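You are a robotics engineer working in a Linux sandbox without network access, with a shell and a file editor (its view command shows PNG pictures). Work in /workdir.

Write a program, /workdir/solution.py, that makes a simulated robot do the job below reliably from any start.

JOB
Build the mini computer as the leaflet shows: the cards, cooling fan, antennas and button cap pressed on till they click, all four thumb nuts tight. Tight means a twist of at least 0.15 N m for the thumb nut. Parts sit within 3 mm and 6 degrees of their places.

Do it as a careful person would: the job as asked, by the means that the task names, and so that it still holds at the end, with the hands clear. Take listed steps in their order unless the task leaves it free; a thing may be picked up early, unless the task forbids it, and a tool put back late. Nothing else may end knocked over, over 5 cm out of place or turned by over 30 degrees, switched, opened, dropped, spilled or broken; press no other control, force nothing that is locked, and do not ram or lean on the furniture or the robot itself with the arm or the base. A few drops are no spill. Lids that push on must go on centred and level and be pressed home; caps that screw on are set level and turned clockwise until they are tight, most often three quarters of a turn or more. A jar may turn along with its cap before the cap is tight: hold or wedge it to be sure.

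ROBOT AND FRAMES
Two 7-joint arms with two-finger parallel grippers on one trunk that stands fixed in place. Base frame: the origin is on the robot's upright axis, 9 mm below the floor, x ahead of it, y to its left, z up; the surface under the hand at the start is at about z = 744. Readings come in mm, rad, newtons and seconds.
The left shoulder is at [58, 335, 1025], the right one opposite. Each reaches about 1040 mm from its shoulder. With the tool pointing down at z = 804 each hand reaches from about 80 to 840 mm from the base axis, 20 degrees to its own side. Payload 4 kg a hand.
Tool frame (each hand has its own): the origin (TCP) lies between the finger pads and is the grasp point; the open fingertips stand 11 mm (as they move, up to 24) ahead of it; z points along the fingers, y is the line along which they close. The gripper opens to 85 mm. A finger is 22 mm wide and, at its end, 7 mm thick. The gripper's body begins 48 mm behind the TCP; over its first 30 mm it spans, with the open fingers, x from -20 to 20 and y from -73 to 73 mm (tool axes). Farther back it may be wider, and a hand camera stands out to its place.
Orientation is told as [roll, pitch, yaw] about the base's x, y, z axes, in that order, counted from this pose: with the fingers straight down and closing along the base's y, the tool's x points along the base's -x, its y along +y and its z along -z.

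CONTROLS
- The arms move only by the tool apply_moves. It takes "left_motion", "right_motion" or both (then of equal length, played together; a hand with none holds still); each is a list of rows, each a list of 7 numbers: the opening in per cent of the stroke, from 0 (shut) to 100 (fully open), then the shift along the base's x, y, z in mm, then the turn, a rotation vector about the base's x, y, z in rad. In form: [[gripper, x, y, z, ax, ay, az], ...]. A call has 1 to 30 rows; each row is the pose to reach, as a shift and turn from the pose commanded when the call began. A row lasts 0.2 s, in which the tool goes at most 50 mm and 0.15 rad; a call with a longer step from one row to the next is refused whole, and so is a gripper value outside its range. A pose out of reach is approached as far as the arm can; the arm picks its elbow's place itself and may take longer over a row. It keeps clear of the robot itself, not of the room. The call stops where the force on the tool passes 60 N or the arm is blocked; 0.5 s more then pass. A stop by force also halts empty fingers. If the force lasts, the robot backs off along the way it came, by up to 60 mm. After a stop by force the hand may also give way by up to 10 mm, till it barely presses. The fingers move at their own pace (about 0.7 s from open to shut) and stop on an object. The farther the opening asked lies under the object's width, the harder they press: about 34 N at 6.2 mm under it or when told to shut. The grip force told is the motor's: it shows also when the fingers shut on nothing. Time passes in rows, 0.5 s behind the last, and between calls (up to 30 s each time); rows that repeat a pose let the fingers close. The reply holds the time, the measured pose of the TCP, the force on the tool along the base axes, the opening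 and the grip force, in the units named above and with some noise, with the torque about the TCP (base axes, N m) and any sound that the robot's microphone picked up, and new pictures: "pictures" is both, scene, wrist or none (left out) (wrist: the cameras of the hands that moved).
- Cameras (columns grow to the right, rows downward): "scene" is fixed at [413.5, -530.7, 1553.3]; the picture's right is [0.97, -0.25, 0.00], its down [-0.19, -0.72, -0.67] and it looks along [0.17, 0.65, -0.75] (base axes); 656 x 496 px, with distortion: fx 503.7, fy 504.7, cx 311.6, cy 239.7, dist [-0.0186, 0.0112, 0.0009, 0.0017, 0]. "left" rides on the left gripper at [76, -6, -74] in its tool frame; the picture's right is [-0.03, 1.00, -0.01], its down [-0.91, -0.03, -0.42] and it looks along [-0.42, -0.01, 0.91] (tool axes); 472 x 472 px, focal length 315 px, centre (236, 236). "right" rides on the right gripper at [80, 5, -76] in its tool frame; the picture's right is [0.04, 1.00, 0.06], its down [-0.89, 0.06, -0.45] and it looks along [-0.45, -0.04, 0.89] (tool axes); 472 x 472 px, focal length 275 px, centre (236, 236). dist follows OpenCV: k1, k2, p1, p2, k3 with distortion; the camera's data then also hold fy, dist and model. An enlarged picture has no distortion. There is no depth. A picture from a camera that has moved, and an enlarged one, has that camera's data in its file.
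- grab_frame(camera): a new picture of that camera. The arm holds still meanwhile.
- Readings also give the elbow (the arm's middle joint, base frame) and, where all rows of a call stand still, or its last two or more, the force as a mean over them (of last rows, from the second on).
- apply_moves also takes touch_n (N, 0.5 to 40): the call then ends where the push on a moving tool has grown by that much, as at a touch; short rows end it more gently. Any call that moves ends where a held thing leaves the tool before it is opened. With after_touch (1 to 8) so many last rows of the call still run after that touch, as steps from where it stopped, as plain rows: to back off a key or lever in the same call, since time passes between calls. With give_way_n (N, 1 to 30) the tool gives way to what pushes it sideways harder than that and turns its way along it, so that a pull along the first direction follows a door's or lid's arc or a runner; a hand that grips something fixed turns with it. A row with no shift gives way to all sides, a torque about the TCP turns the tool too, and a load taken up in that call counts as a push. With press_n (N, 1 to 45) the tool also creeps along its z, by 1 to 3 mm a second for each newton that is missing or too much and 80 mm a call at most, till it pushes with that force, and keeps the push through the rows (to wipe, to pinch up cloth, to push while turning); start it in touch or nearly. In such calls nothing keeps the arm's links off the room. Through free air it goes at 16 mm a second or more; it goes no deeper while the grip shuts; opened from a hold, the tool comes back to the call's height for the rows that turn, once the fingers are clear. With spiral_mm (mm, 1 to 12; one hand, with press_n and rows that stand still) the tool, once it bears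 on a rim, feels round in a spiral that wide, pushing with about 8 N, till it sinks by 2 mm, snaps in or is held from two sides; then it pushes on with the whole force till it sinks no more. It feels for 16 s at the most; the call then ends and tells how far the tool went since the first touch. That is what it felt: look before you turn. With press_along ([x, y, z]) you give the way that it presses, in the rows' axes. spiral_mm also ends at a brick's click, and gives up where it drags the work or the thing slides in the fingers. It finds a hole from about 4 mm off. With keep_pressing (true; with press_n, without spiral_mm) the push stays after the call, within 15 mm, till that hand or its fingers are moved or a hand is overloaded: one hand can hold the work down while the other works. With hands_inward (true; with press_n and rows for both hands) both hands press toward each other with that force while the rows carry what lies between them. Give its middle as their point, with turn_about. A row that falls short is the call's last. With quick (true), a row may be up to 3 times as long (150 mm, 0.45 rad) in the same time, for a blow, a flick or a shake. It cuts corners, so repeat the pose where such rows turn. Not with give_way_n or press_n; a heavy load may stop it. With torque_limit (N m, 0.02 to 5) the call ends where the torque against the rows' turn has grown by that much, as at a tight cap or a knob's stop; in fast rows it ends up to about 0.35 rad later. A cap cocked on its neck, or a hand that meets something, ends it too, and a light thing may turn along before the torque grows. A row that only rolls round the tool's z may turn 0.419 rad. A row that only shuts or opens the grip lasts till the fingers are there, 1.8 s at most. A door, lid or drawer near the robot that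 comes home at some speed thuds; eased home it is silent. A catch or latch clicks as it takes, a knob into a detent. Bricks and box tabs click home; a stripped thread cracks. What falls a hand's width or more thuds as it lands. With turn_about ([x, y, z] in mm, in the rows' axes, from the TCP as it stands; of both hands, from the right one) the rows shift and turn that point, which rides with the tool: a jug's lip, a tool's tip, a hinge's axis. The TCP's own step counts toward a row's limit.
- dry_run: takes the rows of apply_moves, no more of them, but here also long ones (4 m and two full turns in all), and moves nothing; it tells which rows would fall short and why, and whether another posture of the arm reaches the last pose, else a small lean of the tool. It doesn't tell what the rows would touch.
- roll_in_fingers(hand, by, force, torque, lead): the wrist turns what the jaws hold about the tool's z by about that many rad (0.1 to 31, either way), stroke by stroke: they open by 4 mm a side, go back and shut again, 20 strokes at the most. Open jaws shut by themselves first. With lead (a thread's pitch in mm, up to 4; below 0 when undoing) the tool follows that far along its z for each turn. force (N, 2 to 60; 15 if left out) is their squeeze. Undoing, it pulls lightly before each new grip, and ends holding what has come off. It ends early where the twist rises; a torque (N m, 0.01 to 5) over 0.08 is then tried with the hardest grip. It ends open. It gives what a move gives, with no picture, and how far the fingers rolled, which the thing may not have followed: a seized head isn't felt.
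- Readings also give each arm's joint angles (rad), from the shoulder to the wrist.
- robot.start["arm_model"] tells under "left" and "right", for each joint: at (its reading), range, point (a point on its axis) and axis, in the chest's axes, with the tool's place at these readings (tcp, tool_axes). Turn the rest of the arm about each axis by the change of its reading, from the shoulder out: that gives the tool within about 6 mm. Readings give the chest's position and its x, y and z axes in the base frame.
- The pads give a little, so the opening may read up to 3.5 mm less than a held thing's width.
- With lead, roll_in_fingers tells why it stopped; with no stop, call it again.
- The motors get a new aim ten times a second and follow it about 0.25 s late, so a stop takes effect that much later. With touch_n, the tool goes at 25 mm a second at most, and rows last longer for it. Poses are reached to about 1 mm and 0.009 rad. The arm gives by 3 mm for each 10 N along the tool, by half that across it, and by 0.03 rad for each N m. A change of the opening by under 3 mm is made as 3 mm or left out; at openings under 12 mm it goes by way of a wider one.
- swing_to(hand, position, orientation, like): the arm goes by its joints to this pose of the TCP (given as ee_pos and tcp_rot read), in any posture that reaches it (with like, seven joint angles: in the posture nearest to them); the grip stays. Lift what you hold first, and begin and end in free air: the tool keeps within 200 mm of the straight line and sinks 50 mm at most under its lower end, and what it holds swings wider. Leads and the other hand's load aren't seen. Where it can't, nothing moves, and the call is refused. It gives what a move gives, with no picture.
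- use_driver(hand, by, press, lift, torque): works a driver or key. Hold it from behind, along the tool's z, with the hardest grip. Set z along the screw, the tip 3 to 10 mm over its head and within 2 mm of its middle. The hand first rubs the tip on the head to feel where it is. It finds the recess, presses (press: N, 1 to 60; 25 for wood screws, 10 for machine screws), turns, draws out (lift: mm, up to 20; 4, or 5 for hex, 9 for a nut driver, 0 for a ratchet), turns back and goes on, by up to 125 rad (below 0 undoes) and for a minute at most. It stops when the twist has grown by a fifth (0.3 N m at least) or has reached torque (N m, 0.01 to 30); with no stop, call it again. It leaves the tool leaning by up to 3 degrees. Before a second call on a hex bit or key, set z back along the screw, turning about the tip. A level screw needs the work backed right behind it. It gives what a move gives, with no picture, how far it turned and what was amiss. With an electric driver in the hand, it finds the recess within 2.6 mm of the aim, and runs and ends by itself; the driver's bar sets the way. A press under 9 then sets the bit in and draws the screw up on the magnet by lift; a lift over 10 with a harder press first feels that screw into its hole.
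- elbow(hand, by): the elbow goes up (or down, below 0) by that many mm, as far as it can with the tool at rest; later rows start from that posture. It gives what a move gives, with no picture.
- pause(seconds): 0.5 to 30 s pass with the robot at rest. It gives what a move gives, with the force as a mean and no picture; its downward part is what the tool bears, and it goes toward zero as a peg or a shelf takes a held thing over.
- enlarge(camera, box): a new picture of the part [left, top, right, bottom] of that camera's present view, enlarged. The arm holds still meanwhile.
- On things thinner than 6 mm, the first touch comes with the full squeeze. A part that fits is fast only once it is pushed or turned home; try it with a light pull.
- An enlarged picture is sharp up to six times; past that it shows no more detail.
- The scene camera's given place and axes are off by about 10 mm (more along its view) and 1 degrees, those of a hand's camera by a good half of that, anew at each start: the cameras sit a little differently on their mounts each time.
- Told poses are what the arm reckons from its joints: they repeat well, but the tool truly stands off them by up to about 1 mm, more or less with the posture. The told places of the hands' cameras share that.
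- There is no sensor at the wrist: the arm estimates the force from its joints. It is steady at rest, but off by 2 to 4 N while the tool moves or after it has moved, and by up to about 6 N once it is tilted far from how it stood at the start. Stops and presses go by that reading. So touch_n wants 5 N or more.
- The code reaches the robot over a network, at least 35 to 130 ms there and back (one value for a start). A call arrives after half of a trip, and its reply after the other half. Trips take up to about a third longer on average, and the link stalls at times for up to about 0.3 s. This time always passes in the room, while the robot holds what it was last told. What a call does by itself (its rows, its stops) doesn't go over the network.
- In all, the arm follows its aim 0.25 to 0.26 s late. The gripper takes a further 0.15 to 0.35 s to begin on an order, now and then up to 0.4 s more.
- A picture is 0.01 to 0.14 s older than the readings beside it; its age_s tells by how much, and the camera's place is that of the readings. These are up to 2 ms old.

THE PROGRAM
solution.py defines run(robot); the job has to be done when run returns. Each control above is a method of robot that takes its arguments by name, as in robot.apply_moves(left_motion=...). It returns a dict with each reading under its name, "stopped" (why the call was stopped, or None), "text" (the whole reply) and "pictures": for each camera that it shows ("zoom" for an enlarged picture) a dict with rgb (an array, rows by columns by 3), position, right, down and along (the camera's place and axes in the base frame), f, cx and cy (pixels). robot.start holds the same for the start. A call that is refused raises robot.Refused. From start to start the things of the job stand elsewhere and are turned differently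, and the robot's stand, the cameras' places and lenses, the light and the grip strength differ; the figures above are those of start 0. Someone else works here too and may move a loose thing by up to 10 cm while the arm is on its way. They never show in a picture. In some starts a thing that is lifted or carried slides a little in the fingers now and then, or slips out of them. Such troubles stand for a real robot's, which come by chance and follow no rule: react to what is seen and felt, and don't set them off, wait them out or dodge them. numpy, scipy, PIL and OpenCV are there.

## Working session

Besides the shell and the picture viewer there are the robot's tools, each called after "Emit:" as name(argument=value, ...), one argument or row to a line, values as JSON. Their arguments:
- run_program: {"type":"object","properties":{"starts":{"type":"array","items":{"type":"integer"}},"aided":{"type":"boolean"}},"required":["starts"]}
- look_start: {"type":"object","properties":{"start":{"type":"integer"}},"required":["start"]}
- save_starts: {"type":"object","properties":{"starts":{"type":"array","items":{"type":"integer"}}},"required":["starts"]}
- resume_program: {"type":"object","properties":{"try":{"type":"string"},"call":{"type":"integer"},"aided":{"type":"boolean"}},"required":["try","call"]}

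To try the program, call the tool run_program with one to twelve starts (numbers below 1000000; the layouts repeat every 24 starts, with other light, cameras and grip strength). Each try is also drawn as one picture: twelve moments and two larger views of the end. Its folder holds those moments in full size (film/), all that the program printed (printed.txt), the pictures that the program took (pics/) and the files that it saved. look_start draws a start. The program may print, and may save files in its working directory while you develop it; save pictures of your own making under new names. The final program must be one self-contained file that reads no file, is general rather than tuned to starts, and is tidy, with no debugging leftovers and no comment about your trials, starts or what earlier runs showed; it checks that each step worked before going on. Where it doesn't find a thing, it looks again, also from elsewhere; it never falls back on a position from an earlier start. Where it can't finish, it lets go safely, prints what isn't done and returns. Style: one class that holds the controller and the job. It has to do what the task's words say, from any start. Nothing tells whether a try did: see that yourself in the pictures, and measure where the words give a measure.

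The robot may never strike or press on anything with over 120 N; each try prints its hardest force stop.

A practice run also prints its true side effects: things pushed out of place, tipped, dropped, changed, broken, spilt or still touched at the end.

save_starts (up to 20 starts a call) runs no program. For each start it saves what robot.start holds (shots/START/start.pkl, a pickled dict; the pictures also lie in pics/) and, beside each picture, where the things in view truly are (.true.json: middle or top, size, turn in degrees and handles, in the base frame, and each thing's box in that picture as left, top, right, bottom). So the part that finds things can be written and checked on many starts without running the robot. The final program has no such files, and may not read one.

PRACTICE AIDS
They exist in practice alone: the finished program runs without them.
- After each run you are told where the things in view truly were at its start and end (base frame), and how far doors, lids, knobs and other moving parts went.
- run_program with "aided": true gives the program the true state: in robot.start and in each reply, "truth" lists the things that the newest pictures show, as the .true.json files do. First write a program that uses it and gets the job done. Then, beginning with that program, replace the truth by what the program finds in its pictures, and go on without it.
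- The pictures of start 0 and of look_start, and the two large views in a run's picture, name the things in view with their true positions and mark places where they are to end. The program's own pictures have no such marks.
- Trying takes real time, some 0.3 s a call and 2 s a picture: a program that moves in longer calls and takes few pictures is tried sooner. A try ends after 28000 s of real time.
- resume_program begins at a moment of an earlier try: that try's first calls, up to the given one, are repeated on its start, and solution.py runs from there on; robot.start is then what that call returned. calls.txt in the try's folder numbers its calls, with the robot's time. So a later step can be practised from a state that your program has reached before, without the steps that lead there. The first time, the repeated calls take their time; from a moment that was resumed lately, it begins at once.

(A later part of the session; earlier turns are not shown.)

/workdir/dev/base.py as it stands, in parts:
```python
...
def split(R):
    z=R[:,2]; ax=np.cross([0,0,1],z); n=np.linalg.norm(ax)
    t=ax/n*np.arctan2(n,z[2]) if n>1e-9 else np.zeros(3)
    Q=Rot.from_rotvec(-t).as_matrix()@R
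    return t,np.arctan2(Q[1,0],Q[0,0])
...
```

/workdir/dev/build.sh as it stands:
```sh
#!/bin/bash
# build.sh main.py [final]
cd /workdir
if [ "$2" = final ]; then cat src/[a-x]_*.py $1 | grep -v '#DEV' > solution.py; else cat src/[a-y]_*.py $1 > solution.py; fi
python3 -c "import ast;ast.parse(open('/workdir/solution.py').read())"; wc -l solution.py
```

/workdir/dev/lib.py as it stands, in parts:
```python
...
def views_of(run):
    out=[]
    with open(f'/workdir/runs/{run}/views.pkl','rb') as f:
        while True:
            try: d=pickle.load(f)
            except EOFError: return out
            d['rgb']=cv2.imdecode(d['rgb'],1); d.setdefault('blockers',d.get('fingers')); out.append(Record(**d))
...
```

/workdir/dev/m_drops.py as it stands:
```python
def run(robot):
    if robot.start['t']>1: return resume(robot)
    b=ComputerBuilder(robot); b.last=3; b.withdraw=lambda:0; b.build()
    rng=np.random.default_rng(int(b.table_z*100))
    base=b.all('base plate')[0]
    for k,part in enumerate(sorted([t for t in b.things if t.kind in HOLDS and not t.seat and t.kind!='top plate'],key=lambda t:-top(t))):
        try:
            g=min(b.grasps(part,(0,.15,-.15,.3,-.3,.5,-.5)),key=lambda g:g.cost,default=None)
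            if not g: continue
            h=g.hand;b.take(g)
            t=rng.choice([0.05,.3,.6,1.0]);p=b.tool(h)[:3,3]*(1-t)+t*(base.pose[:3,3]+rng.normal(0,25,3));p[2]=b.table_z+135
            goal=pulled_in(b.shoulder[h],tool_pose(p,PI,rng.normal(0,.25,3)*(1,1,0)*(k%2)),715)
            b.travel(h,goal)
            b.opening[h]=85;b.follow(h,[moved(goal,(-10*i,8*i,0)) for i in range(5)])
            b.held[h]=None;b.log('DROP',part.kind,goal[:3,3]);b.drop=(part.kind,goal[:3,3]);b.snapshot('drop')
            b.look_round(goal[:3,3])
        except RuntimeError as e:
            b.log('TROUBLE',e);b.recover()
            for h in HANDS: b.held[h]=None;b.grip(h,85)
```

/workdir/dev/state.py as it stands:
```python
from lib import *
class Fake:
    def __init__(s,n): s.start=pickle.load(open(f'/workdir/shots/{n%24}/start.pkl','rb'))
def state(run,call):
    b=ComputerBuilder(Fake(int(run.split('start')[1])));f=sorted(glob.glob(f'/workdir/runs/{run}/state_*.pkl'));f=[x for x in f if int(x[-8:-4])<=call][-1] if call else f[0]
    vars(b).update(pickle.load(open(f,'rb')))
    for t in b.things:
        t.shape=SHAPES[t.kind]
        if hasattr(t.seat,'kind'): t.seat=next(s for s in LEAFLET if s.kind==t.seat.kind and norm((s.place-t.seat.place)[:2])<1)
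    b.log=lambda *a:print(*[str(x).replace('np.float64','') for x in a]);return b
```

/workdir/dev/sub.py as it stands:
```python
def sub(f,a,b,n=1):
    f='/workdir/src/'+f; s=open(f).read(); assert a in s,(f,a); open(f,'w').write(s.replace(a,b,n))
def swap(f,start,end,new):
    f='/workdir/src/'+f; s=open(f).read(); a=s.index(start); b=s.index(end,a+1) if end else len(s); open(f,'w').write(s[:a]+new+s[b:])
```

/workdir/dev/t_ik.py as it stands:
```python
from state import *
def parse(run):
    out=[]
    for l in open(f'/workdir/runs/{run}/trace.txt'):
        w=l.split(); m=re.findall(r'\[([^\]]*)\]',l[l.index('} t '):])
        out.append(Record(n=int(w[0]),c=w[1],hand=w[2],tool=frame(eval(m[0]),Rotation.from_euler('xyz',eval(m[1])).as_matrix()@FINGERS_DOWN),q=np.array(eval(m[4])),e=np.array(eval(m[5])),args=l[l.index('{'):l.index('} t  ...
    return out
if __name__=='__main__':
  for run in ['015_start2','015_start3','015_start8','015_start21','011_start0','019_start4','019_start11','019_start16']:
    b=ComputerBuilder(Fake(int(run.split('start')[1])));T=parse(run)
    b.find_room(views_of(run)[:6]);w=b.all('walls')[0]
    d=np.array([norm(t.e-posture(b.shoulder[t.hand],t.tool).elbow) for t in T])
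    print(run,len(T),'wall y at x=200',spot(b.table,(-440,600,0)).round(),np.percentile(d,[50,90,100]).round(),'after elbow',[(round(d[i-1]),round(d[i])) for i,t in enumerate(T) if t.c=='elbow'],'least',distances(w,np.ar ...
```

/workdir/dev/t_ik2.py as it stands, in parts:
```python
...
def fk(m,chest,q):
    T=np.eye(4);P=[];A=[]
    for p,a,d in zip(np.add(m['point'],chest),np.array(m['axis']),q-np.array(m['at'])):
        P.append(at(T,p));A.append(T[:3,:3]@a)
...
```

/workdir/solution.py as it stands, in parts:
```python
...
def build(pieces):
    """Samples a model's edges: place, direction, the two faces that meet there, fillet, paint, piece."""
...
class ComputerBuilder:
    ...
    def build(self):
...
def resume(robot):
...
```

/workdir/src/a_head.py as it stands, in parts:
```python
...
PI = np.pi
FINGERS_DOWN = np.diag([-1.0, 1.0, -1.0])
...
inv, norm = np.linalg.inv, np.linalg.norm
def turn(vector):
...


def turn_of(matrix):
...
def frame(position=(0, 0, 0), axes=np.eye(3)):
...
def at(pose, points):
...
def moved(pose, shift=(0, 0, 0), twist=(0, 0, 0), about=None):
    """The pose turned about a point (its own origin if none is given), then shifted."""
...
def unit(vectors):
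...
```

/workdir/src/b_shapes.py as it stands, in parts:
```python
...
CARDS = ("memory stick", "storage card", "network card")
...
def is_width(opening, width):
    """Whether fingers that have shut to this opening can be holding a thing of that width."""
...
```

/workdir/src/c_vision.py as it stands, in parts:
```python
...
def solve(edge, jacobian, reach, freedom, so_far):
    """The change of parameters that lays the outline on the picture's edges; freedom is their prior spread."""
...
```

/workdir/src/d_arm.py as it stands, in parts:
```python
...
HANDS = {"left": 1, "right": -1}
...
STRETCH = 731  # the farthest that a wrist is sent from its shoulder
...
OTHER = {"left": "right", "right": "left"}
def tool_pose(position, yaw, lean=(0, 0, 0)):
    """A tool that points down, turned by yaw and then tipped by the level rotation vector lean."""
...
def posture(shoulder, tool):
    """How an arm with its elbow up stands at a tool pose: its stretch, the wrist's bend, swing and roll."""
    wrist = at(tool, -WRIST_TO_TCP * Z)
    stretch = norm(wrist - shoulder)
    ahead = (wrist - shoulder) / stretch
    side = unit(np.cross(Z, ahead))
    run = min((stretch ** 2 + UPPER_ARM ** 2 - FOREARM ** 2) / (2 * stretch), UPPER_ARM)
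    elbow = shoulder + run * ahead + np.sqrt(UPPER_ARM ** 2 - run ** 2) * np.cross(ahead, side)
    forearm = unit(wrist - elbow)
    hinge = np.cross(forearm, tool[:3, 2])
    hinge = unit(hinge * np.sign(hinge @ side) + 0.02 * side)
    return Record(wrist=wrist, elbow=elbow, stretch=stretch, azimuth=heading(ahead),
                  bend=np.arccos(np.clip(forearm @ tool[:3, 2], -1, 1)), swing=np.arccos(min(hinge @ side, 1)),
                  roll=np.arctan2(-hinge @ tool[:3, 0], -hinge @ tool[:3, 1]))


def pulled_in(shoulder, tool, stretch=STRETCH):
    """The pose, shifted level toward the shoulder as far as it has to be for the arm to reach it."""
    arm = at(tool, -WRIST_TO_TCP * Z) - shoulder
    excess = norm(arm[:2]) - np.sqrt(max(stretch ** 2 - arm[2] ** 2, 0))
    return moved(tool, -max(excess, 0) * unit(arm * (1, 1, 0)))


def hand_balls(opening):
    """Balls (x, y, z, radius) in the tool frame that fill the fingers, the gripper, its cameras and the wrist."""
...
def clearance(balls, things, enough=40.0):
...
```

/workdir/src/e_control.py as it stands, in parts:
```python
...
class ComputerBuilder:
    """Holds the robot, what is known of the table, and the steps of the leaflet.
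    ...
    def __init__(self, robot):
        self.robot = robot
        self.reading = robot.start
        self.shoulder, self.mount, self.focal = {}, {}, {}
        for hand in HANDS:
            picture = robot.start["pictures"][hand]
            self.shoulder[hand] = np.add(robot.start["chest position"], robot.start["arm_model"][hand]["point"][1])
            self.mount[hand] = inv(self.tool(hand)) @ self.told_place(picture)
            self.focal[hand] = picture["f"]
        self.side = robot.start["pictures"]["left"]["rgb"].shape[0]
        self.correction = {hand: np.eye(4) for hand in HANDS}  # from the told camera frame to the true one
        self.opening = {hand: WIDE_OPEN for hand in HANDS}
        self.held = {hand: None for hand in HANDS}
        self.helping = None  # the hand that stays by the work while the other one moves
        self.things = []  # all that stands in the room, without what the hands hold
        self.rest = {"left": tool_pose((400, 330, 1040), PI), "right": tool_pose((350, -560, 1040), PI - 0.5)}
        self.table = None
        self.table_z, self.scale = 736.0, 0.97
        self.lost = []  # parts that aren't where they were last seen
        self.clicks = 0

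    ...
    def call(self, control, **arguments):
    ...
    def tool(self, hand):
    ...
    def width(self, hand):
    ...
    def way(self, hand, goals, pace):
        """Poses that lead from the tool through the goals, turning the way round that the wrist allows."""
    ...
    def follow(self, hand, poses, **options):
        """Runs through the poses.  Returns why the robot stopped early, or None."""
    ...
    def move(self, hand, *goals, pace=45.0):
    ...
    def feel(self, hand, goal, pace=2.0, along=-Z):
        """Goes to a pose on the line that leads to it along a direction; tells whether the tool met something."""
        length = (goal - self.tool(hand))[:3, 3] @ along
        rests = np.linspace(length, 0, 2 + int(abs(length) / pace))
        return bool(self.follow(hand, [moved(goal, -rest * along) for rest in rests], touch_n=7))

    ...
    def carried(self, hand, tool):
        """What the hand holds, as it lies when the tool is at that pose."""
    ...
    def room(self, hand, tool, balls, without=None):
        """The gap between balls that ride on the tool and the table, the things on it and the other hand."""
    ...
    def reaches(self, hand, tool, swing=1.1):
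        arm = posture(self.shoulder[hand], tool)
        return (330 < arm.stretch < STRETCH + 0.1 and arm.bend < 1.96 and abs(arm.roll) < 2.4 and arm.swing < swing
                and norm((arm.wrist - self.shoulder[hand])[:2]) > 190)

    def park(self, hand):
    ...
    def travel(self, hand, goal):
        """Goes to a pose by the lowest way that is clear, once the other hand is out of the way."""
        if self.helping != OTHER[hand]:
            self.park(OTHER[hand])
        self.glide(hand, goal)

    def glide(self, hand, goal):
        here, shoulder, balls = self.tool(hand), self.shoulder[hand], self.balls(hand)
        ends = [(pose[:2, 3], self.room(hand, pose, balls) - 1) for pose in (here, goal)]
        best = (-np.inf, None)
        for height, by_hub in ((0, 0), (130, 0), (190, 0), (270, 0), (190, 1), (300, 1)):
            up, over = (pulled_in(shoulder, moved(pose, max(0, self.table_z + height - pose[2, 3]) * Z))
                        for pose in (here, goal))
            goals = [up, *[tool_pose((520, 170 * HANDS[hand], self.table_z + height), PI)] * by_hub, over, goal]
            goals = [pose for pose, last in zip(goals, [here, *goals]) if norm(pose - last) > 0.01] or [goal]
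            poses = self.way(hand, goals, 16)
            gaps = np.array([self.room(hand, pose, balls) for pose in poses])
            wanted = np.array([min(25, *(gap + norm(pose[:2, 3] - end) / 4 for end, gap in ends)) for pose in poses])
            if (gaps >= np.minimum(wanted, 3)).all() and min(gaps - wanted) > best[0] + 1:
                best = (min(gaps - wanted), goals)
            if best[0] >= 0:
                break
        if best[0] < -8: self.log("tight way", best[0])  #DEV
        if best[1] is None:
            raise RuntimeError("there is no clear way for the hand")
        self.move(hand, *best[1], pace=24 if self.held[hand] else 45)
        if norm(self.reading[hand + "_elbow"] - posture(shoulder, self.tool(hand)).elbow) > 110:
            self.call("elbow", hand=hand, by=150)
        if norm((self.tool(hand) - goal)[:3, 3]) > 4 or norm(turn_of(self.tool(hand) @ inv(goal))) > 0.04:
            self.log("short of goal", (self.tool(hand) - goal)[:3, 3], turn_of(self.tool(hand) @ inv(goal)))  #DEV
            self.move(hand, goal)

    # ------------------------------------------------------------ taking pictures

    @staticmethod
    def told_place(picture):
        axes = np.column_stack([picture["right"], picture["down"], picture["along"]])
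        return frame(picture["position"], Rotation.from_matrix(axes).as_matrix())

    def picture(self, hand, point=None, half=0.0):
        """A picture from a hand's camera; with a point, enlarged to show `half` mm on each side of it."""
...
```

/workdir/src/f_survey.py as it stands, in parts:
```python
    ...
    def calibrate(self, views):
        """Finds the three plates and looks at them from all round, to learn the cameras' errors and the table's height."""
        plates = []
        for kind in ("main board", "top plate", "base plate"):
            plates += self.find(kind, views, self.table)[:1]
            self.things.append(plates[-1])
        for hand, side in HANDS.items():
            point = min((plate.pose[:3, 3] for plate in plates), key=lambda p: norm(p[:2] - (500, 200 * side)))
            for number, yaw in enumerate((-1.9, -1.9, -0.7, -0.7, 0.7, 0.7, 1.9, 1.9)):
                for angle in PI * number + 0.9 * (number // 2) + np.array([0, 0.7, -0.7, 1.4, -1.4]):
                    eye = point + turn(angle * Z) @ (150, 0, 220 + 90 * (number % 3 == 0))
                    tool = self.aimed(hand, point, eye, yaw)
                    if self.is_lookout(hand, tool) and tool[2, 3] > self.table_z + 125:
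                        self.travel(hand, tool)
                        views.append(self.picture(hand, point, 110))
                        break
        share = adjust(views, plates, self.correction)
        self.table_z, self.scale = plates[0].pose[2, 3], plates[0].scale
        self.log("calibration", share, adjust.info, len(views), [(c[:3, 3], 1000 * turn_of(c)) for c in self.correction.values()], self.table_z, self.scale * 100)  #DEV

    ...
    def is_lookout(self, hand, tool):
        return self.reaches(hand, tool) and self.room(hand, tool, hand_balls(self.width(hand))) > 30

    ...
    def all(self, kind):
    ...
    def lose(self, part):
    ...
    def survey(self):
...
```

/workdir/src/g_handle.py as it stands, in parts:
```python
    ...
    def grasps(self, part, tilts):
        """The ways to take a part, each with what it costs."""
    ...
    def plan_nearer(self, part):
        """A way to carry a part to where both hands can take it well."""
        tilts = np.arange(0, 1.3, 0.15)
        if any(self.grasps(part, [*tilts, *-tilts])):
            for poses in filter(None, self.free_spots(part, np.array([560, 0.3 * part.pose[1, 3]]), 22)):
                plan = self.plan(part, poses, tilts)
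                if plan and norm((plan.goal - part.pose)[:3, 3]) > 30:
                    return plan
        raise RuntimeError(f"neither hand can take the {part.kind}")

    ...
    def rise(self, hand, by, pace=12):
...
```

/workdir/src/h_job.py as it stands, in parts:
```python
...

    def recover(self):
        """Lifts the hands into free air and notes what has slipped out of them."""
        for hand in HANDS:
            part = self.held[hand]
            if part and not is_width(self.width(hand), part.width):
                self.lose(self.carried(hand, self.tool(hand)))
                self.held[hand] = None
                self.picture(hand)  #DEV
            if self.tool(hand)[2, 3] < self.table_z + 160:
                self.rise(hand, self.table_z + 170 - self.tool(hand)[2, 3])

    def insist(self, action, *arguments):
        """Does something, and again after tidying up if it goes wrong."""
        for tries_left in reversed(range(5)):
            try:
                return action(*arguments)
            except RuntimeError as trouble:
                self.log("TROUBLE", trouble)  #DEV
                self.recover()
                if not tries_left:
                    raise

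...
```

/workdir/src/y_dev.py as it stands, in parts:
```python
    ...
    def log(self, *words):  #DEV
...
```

```bash
cd /workdir/dev && cat > t.py <<'E'
from t_ik2 import *
def sim(m,chest,q,poses,d,L):
    q=q.copy()
    for g in poses+poses[-1:]:
        P,A,T=fk(m,chest,q);J=np.r_[np.cross(A,T[:3,3]-P).T/L,A.T]
        e=np.r_[(g-T)[:3,3]/L,turn_of(g@inv(T))]
        q+=J.T@np.linalg.solve(J@J.T+d*np.eye(6),e)
    return q
R={}
for run in ['019_start11','019_start4','015_start21']:
    b=ComputerBuilder(Fake(int(run.split('start')[1])));T=parse(run);last={};st=b.robot.start
    for t in T[:54]:
        p=last.get(t.hand);last[t.hand]=t
        if p and t.c=='apply_moves' and norm(t.q-p.q)>.3:
            b.reading={t.hand+'_tcp_rot':Rotation.from_matrix(p.tool[:3,:3]@FINGERS_DOWN).as_euler('xyz'),t.hand+'_ee_pos':p.tool[:3,3],t.hand+'_joint angles':p.q}
            for d,L in [(1e-5,1000),(1e-4,1000),(1e-3,1000),(3e-3,1000),(1e-4,400),(1e-3,400)]:
                R.setdefault((d,L),[]).append(abs(sim(st['arm_model'][t.hand],st['chest position'],p.q,b.way(t.hand,[t.tool],16),d,L)-t.q).max())
for k,v in R.items(): print(k,np.percentile(v,[50,90,97,100]))
for run in ['015_start3','015_start21']:
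    T=parse(run)
    for i,t in enumerate(T):
        if t.c=='elbow': print(T[i-1].q.round(2),t.q.round(2),T[i-1].e,t.e,(t.tool-T[i-1].tool)[:3,3])
E
python3 t.py; grep -h ' elbow ' ../runs/015_start3/trace.txt | sed 's/.*\] \[\(.\)/\1/' | cut -c1-200 | head
```

```text
(1e-05, 1000) [0.01  0.089 0.229 2.816]
(0.0001, 1000) [0.01  0.082 0.223 2.833]
(0.001, 1000) [0.01  0.031 0.184 2.808]
(0.003, 1000) [0.01  0.042 0.186 2.813]
(0.0001, 400) [0.01  0.088 0.229 2.821]
(0.001, 400) [0.01  0.061 0.184 2.839]
[-0.04  0.84 -0.78  2.04  2.57  0.52 -1.39] [ 0.2   0.72 -0.4   2.05  3.    0.42 -1.97] [ 371.  -352.  1308.3] [ 330.  -281.9 1343.9] [-0.1 -0.2 -0.1]
[ 0.38  0.44  1.52  1.73  2.69 -1.41 -2.43] [-0.13  0.18  0.66  1.72  3.02 -1.29 -2.83] [ 235.  -272.9 1403.1] [ 137.  -347.1 1438. ] [-0.2 -0.3  0.3]
[ 1.32  0.84  1.35  1.56  2.58 -1.01 -2.82] [ 1.23  0.69  1.06  1.56  2.89 -0.92 -3.06] [ 147.9  -25.  1301. ] [ 159.   -75.9 1346. ] [ 0.3 -0.5 -0.4]
[ 0.44  0.57  0.82  1.57  2.29 -1.13 -2.36] [ 0.25  0.51  0.5   1.56  2.47 -1.02 -2.49] [ 272.9 -238.  1376.1] [ 263. -284. 1391.] [ 0.2 -0.6 -0.2]
[ 1.26  0.73  1.15  1.56  2.8  -0.94 -2.98] [ 1.25  0.71  1.11  1.56  2.84 -0.93 -3.01] [ 154.1  -61.9 1335. ] [ 156.1  -69.  1339.9] [ 0.  -0.1  0.1]
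[ 0.48  0.59  0.89  1.57  2.26 -1.16 -2.34] [ 0.06  0.48  0.21  1.55  2.64 -0.96 -2.62] [ 276.2 -228.1 1371. ] [ 256.9 -323.  1397. ] [ 0.7 -0.6  0.2]
[ 1.22  0.68  1.05  1.56  2.9  -0.91 -3.06] [ 1.22  0.68  1.05  1.56  2.9  -0.91 -3.06] [ 160.   -79.8 1348. ] [ 160.   -79.8 1348. ] [ 0.  -0.1 -0.1]
[ 0.44  0.58  0.83  1.57  2.28 -1.14 -2.35] [ 0.26  0.51  0.53  1.56  2.45 -1.04 -2.47] [ 275.  -237.1 1374.9] [ 264.2 -281.  1390. ] [ 0.  -0.1  0.3]
[ 1.26  0.73  1.15  1.56  2.8  -0.93 -2.98] [ 1.25  0.71  1.11  1.56  2.84 -0.92 -3.01] [ 153.9  -60.9 1335.1] [ 155.9  -68.1 1340. ] [-0.1 -0.5 -0.1]
[ 0.38  0.45  1.53  1.73  2.69 -1.41 -2.42] [-0.01  0.19  0.8   1.72  3.   -1.29 -2.8 ] [ 238.8 -270.  1401.1] [ 144.9 -337.9 1437.1] [-0.1 -0.2  0.2]
[ 0.76  0.95  0.82  1.17  2.47 -1.28 -1.31] [ 0.48  0.85  0.21  1.15  2.97 -1.16 -1.61] [ 316.   -99.1 1265.8] [ 344.  -187.1 1299.9] [0.7 0.5 0.4]
[ 0.89  0.95  0.71  1.25  2.52 -1.16 -2.27] [ 0.88  0.94  0.7   1.25  2.53 -1.15 -2.28] [ 283.1  -68.  1267. ] [ 283.8  -69.9 1267.9] [0.1 0.  0. ]
[ 0.85  0.76  0.65  1.66  2.24 -0.79 -1.89] [ 0.85  0.76  0.65  1.66  2.24 -0.79 -1.89] [ 259.  -115.  1327.2] [ 259.  -115.  1327.2] [ 0.   0.1 -0.1]
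[ 0.35  0.37  1.42  1.72  2.76 -1.37 -2.51] [-0.27  0.17  0.48  1.71  3.06 -1.28 -2.87] [ 213.9 -285.  1414. ] [ 128.9 -355.  1438.9] [ 0.3  0.1 -0.4]
[ 0.42  0.96  0.98  1.37  2.33 -1.23 -3.01] [ 0.41  0.94  0.94  1.37  2.37 -1.21 -3.03] [ 381.1 -195.1 1261. ] [ 379.2 -201.1 1267. ] [ 0.   0.1 -0.1]
[ 0.38  1.04  0.94  1.34  2.28 -1.18 -2.98] [ 0.34  1.    0.83  1.34  2.38 -1.13 -3.04] [ 403.2 -199.9 1231. ] [ 399.9 -217.  1246.2] [ 0.  -0.1  0.2]
[ 0.44  0.97  1.01  1.38  2.31 -1.24 -2.99] [ 0.39  0.93  0.9   1.37  2.4  -1.19 -3.05] [ 382.1 -189.1 1257. ] [ 377.1 -207.  1273. ] [ 0.2 -0.2  0.4]
[ 0.19  0.54  0.95  1.65  2.24 -1.17 -2.27] [-0.29  0.42  0.2   1.63  2.62 -0.94 -2.56] [ 277.1 -296.9 1384. ] [ 222.2 -384.1 1409.1] [ 0.3 -0.5  0. ]
[ 1.11  0.97  1.67  1.65  2.32 -1.15 -2.55] [ 1.01  0.62  1.13  1.64  2.91 -0.89 -3.03] [ 225.9  -22.  1257.9] [ 199.9 -124.9 1363.9] [ 0.2 -0.2 -0.4]
[ 0.15  0.52  0.88  1.63  2.29 -1.15 -2.3 ] [-0.08  0.44  0.51  1.62  2.47 -1.03 -2.44] [ 271.9 -305.1 1387.1] [ 242.2 -349.9 1403.1] [ 0.  -0.2  0.2]
[ 1.    0.6   1.11  1.65  2.92 -0.88 -3.05] [ 1.    0.6   1.11  1.65  2.92 -0.88 -3.05] [ 200.  -129.9 1368.1] [ 200.  -129.9 1368.1] [0. 0. 0.]
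[ 0.16  0.52  0.9   1.64  2.27 -1.16 -2.29] [-0.07  0.44  0.52  1.63  2.46 -1.03 -2.44] [ 273.  -304.1 1386.9] [ 243.  -348.9 1403.1] [ 0.  -0.2  0.3]
[ 1.    0.6   1.11  1.65  2.93 -0.88 -3.06] [ 1.    0.6   1.11  1.65  2.93 -0.88 -3.06] [ 199.1 -129.9 1368. ] [ 199.1 -129.9 1368. ] [0. 0. 0.]
[ 0.38  0.46  1.54  1.73  2.68 -1.42 -2.4 ] [ 0.09  0.21  0.94  1.72  2.96 -1.3  -2.75] [ 241.  -270.  1400.1] [ 153.  -330.1 1435.1] [ 0.  -0.2  0.1]
'right hand out of reach, approached as far as the arm can: row 1']
'right hand out of reach, approached as far as the arm can: row 1']
'right hand out of reach, approached as far as the arm can: row 1']
'right hand out of reach, approached as far as the arm can: row 1']
'right hand out of reach, approached as far as the arm can: row 1']
'right hand out of reach, approached as far as the arm can: row 1']
'right hand out of reach, approached as far as the arm can: row 1']
'right hand out of reach, approached as far as the arm can: row 1']
'right hand out of reach, approached as far as the arm can: row 1']
'right hand out of reach, approached as far as the arm can: row 1']
```

```bash
cd /workdir/dev && cat > e.py <<'E'
from sub import *
sub('d_arm.py','''    hinge = np.cross(forearm, tool[:3, 2])
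    hinge = unit(hinge * np.sign(hinge @ side) + 0.02 * side)
''','''    hinge = unit(np.cross(forearm, tool[:3, 2]))
''')
sub('d_arm.py','swing=np.arccos(min(hinge @ side, 1)),','swing=np.arccos(np.clip(hinge @ side, -1, 1)),')
sub('d_arm.py','''def pulled_in(''','''def arm_model(start, hand):
    model, chest = start["arm_model"][hand], start["chest position"]
    axes = Rotation.from_matrix(np.transpose(model["tool_axes"])).as_matrix()
    return Record(points=np.add(model["point"], chest), axes=np.array(model["axis"]), angles=np.array(model["at"]),
                  limits=np.array(model["range"])[:, 1], tool=frame(np.add(model["tcp"], chest), axes))


def rehearse(arm, angles, poses):
    """The joint angles and the elbow's places of an arm that follows the poses with the least turning of its joints."""
    history, elbows = [], []
    for goal in [*poses, poses[-1]]:
        pose, points, axes = np.eye(4), [], []
        for point, axis, twist in zip(arm.points, arm.axes, turn(arm.axes * (angles - arm.angles)[:, None])):
            points.append(at(pose, point))
            axes.append(pose[:3, :3] @ axis)
            pose = pose @ frame(point - twist @ point, twist)
        history.append(angles)
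        elbows.append(points[3])
        tool = pose @ arm.tool
        jacobian = np.c_[np.cross(axes, tool[:3, 3] - points) / 1000, axes]
        miss = np.r_[(goal - tool)[:3, 3] / 1000, turn_of(goal @ inv(tool))]
        angles = angles + jacobian @ np.linalg.solve(jacobian.T @ jacobian + 0.001 * np.eye(6), miss)
    return np.array(history), np.array(elbows)


def pulled_in(''')
sub('e_control.py','''        self.shoulder, self.mount, self.focal = {}, {}, {}
''','''        self.arm = {hand: arm_model(robot.start, hand) for hand in HANDS}
        self.shoulder, self.mount, self.focal = {}, {}, {}
''')
sub('e_control.py','''np.add(robot.start["chest position"], robot.start["arm_model"][hand]["point"][1])''','self.arm[hand].points[1]')
sub('e_control.py','''        rests = np.linspace(length, 0, 2 + int(abs(length) / pace))
        return bool(self.follow(hand, [moved(goal, -rest * along) for rest in rests], touch_n=7))''','''        line = [moved(goal, -rest * along) for rest in np.linspace(length, 0, 2 + int(abs(length) / pace))]
        return bool(self.follow(hand, self.way(hand, line[:1], 8)[:-1] + line, touch_n=7))''')
sub('e_control.py','''330 < arm.stretch < STRETCH + 0.1 and arm.bend < 1.96 and''','''330 < arm.stretch < STRETCH + 0.1 and 0.25 < arm.bend < 1.96 and''')
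swap('e_control.py','    def glide(self','    # ------------------------------------------------------------ taking pictures','''    def arm_can(self, hand, poses):
        """Whether the arm follows the poses within its limits, with its wrist bent and its elbow off the walls."""
        arm = self.arm[hand]
        angles, elbows = rehearse(arm, np.array(self.reading[hand + "_joint angles"]), poses)
        margins = np.c_[arm.limits - 0.03 - abs(angles), angles[:, 5] - 0.1, 2.4 - abs(angles[:, 4]),
                        [(clearance(np.array([(*elbow, 90)]), self.all("walls"))) / 300 for elbow in elbows]]
        if not (margins > np.minimum(margins[0], 0) - 0.01).all(): self.log("arm can't", margins.min(0))  #DEV
        return (margins > np.minimum(margins[0], 0) - 0.01).all()

    def route(self, hand, goal):
        """The corners of the lowest way to a pose that is clear, or None."""
        here, shoulder, balls = self.tool(hand), self.shoulder[hand], self.balls(hand)
        ends = [(pose[:2, 3], self.room(hand, pose, balls) - 1) for pose in (here, goal)]
        best = (-np.inf, None)
        for height, by_hub in ((0, 0), (130, 0), (190, 0), (270, 0), (190, 1), (300, 1)):
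            up, over = (pulled_in(shoulder, moved(pose, max(0, self.table_z + height - pose[2, 3]) * Z))
                        for pose in (here, goal))
            goals = [up, *[tool_pose((520, 170 * HANDS[hand], self.table_z + height), PI)] * by_hub, over, goal]
            goals = [pose for pose, last in zip(goals, [here, *goals]) if norm(pose - last) > 0.01] or [goal]
            poses = self.way(hand, goals, 16)
            gaps = np.array([self.room(hand, pose, balls) for pose in poses])
            wanted = np.array([min(25, *(gap + norm(pose[:2, 3] - end) / 4 for end, gap in ends)) for pose in poses])
            if (gaps >= np.minimum(wanted, 3)).all() and min(gaps - wanted) > best[0] + 1 and self.arm_can(hand, poses):
                best = (min(gaps - wanted), goals)
            if best[0] >= 0:
                break
        if best[0] < -8: self.log("tight way", best[0])  #DEV
        return best[1]

    def glide(self, hand, goal):
        corners = self.route(hand, goal)
        if not corners:
            self.call("elbow", hand=hand, by=150)
            corners = self.route(hand, goal)
        if not corners:
            raise RuntimeError("there is no clear way for the hand")
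        self.move(hand, *corners, pace=24 if self.held[hand] else 45)
        if norm(self.reading[hand + "_elbow"] - posture(self.shoulder[hand], self.tool(hand)).elbow) > 90:
            self.call("elbow", hand=hand, by=150)
        if norm((self.tool(hand) - goal)[:3, 3]) > 4 or norm(turn_of(self.tool(hand) @ inv(goal))) > 0.04:
            self.log("short of goal", (self.tool(hand) - goal)[:3, 3], turn_of(self.tool(hand) @ inv(goal)))  #DEV
            self.move(hand, goal)

''')
sub('e_control.py','"""Goes to a pose by the lowest way that is clear, once the other hand is out of the way."""','"""Goes to a pose, once the other hand is out of the way."""')
sub('f_survey.py','''        return self.reaches(hand, tool) and self.room(hand, tool, hand_balls(self.width(hand))) > 30''','''        return self.reaches(hand, tool) and self.room(hand, tool, self.balls(hand)) > 30 and self.route(hand, tool)''')
sub('f_survey.py','''if self.is_lookout(hand, tool) and tool[2, 3] > self.table_z + 125:''','''if tool[2, 3] > self.table_z + 125 and self.is_lookout(hand, tool):''')
sub('g_handle.py','''        if any(self.grasps(part, [*tilts, *-tilts])):''','''        if part.kind not in CARDS and any(self.grasps(part, [*tilts, *-tilts])):''')
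swap('h_job.py','    def recover(self','    def insist(','''    def recover(self):
        """Lifts the hands into free air and notes what has slipped out of them."""
        for hand in sorted(HANDS, key=lambda hand: hand == self.helping):
            part = self.held[hand]
            if part and not is_width(self.width(hand), part.width):
                self.lose(self.carried(hand, self.tool(hand)))
                self.held[hand] = None
                self.picture(hand)  #DEV
            if self.tool(hand)[2, 3] < self.table_z + 160:
                self.rise(hand, self.table_z + 170 - self.tool(hand)[2, 3])
            if self.helping == OTHER[hand]:
                self.park(hand)
        self.helping = None

''')
E
python3 e.py; cat > sim.py <<'E'
# kinematic stand-in for the robot: moves are perfect, no pictures
from state import *
class Kin(Fake):
    class Refused(Exception): pass
    def __init__(s,n):
        super().__init__(n); s.r={k:v for k,v in s.start.items() if k!='pictures'}; s.arm={h:arm_model(s.start,h) for h in HANDS}; s.n=0
    def pose(s,h): return frame(s.r[h+'_ee_pos'],Rotation.from_euler('xyz',s.r[h+'_tcp_rot']).as_matrix()@FINGERS_DOWN)
    def apply_moves(s,**a):
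        for h in HANDS:
            if h+'_motion' in a:
                o=s.pose(h);P=[moved(o,r[1:4],r[4:]) for r in a[h+'_motion']]
                for p,l in zip(P,[o]+P): assert norm((p-l)[:3,3])<50 and norm(turn_of(p@inv(l)))<.15
                Q=[moved(l,t*(p-l)[:3,3],t*turn_of(p@inv(l))) for p,l in zip(P,[o]+P) for t in (.5,1)]
                q,e=rehearse(s.arm[h],np.array(s.r[h+'_joint angles']),Q)
                s.r={**s.r,h+'_ee_pos':P[-1][:3,3],h+'_tcp_rot':Rotation.from_matrix(P[-1][:3,:3]@FINGERS_DOWN).as_euler('xyz'),h+'_joint angles':q[-1],h+'_elbow':e[-1],h+'_grip_width':a[h+'_motion'][-1][0]*.85}
        return {**s.r,'stopped':None,'text':''}
    def elbow(s,hand,by):
        q=np.array(s.r[hand+'_joint angles']);p=s.pose(hand);z=s.r[hand+'_elbow']
        for it in range(30):
            c=[rehearse(s.arm[hand],q+d*np.array([1,0,1,0,0,0,0]),[p]*3) for d in(.05,-.05)];c=max(c,key=lambda c:c[1][-1][2])
            if c[1][-1][2]<z[2]+.3: break
            q,z=c[0][-1],c[1][-1]
        s.r={**s.r,hand+'_joint angles':q,hand+'_elbow':z};s.n+=1
        return {**s.r,'stopped':None,'text':''}
ComputerBuilder.trace=lambda *a:0
ComputerBuilder.snapshot=lambda *a:0
if __name__=='__main__':
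  for run in ['019_start9','019_start4','019_start11','019_start16','015_start21','015_start3','015_start2','015_start8','009_start1','009_start7','009_start10']:
    V=views_of(run)[:8];b=ComputerBuilder(Kin(int(run.split('start')[1])));it=iter(V);got=[]
    b.log=lambda *a:print('  ',*a) if 'arm' in a[0] else 0
    b.picture=lambda h,*a:next(it,None) or got.append((h[0],np.round(b.reading[h+'_joint angles'][6],1)))
    adjust=lambda *a:0;adjust.info=0;import lib;lib.adjust=adjust
    b.take_stock=lambda v:0
    b.survey();print(run,' '.join(f'{h}{q}' for h,q in got),b.robot.n)
E
time python3 sim.py
```

```text
019_start9 l1.7 l1.4 l2.0 l0.1 l-0.2 l-1.1 l-2.4 l-1.6 r-1.9 r-1.6 r-1.0 r-0.6 r0.2 r1.1 r1.8 r1.9 2
019_start4 l2.0 l1.3 l1.2 l0.3 l-0.1 l-1.0 l-1.6 l-1.6 r-1.9 r-1.9 r-1.0 r-1.5 r0.2 r1.7 r2.0 1
019_start11 l2.0 l1.4 l0.8 l0.1 l-0.1 l-1.3 l-1.6 l-1.7 r-1.9 r-2.1 r-0.9 r-0.3 r0.2 r0.8 r1.7 r1.9 3
019_start16 l2.1 l1.6 l0.9 l0.1 l0.2 l-1.3 l-2.2 l-2.2 r-1.9 r-2.0 r-0.9 r-0.4 r0.4 r1.5 r1.7 r2.0 3
015_start21 l2.0 l1.1 l1.3 l0.0 l-0.0 l-1.2 l-1.6 l-1.6 r-2.0 r-2.2 r-1.3 r-1.2 r0.3 r1.9 r2.0 1
015_start3 l1.9 l1.1 l1.2 l-0.0 l-0.1 l-1.3 l-1.5 l-1.9 r-2.2 r-1.9 r-0.4 r-0.8 r0.3 r1.7 1
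015_start2 l1.7 l1.1 l1.0 l0.2 l0.1 l-1.3 l-1.7 l-1.5 r-2.0 r-1.8 r-1.2 r-1.6 r0.3 r1.0 r1.5 r2.4 2
015_start8 l2.3 l1.9 l1.0 l0.8 l0.3 l-1.0 l-2.2 l-1.9 r-2.1 r-1.8 r-0.4 r-0.4 r0.4 r1.7 r1.5 3
009_start1 l2.3 l2.2 l1.1 l0.6 l0.1 l-0.8 l-1.6 l-2.0 r-2.1 r-2.3 r-0.7 r-0.3 r0.1 r1.3 r1.8 r2.0 4
009_start7 l1.9 l1.3 l1.3 l0.3 l-0.1 l-1.3 l-1.6 l-1.5 r-2.0 r-2.3 r-0.6 r-0.5 r0.4 r1.4 r1.9 2
009_start10 l2.1 l1.3 l1.2 l0.2 l0.5 l-0.8 l-2.3 l-1.6 r-1.9 r-1.5 r-1.0 r-0.5 r0.2 r0.8 r1.8 r2.2 2
real	4m33.783s
user	4m33.263s
sys	0m0.616s
```

```bash
cd /workdir && python3 - <<'E'
s=open('dev/m_drops.py').read()
s=s.replace("    if robot.start['t']>1: return resume(robot)\n","    if min(norm(np.array(robot.start['left_ee_pos'])-p) for p in [(434.0,153.5,1080.5),(430.0,163.6,1101.7),(505.5,199.8,996.7),(497.4,219.4,1016.1)])>2: return ComputerBuilder(robot).build()\n").replace("b.withdraw=lambda:0","ComputerBuilder.withdraw=lambda s:0")
open('dev/m_drops.py','w').write(s)
E
dev/build.sh dev/m_drops.py; python3 -m pyflakes solution.py 2>&1 | head
```

```text
1516 solution.py
python3.13: No module named pyflakes
```

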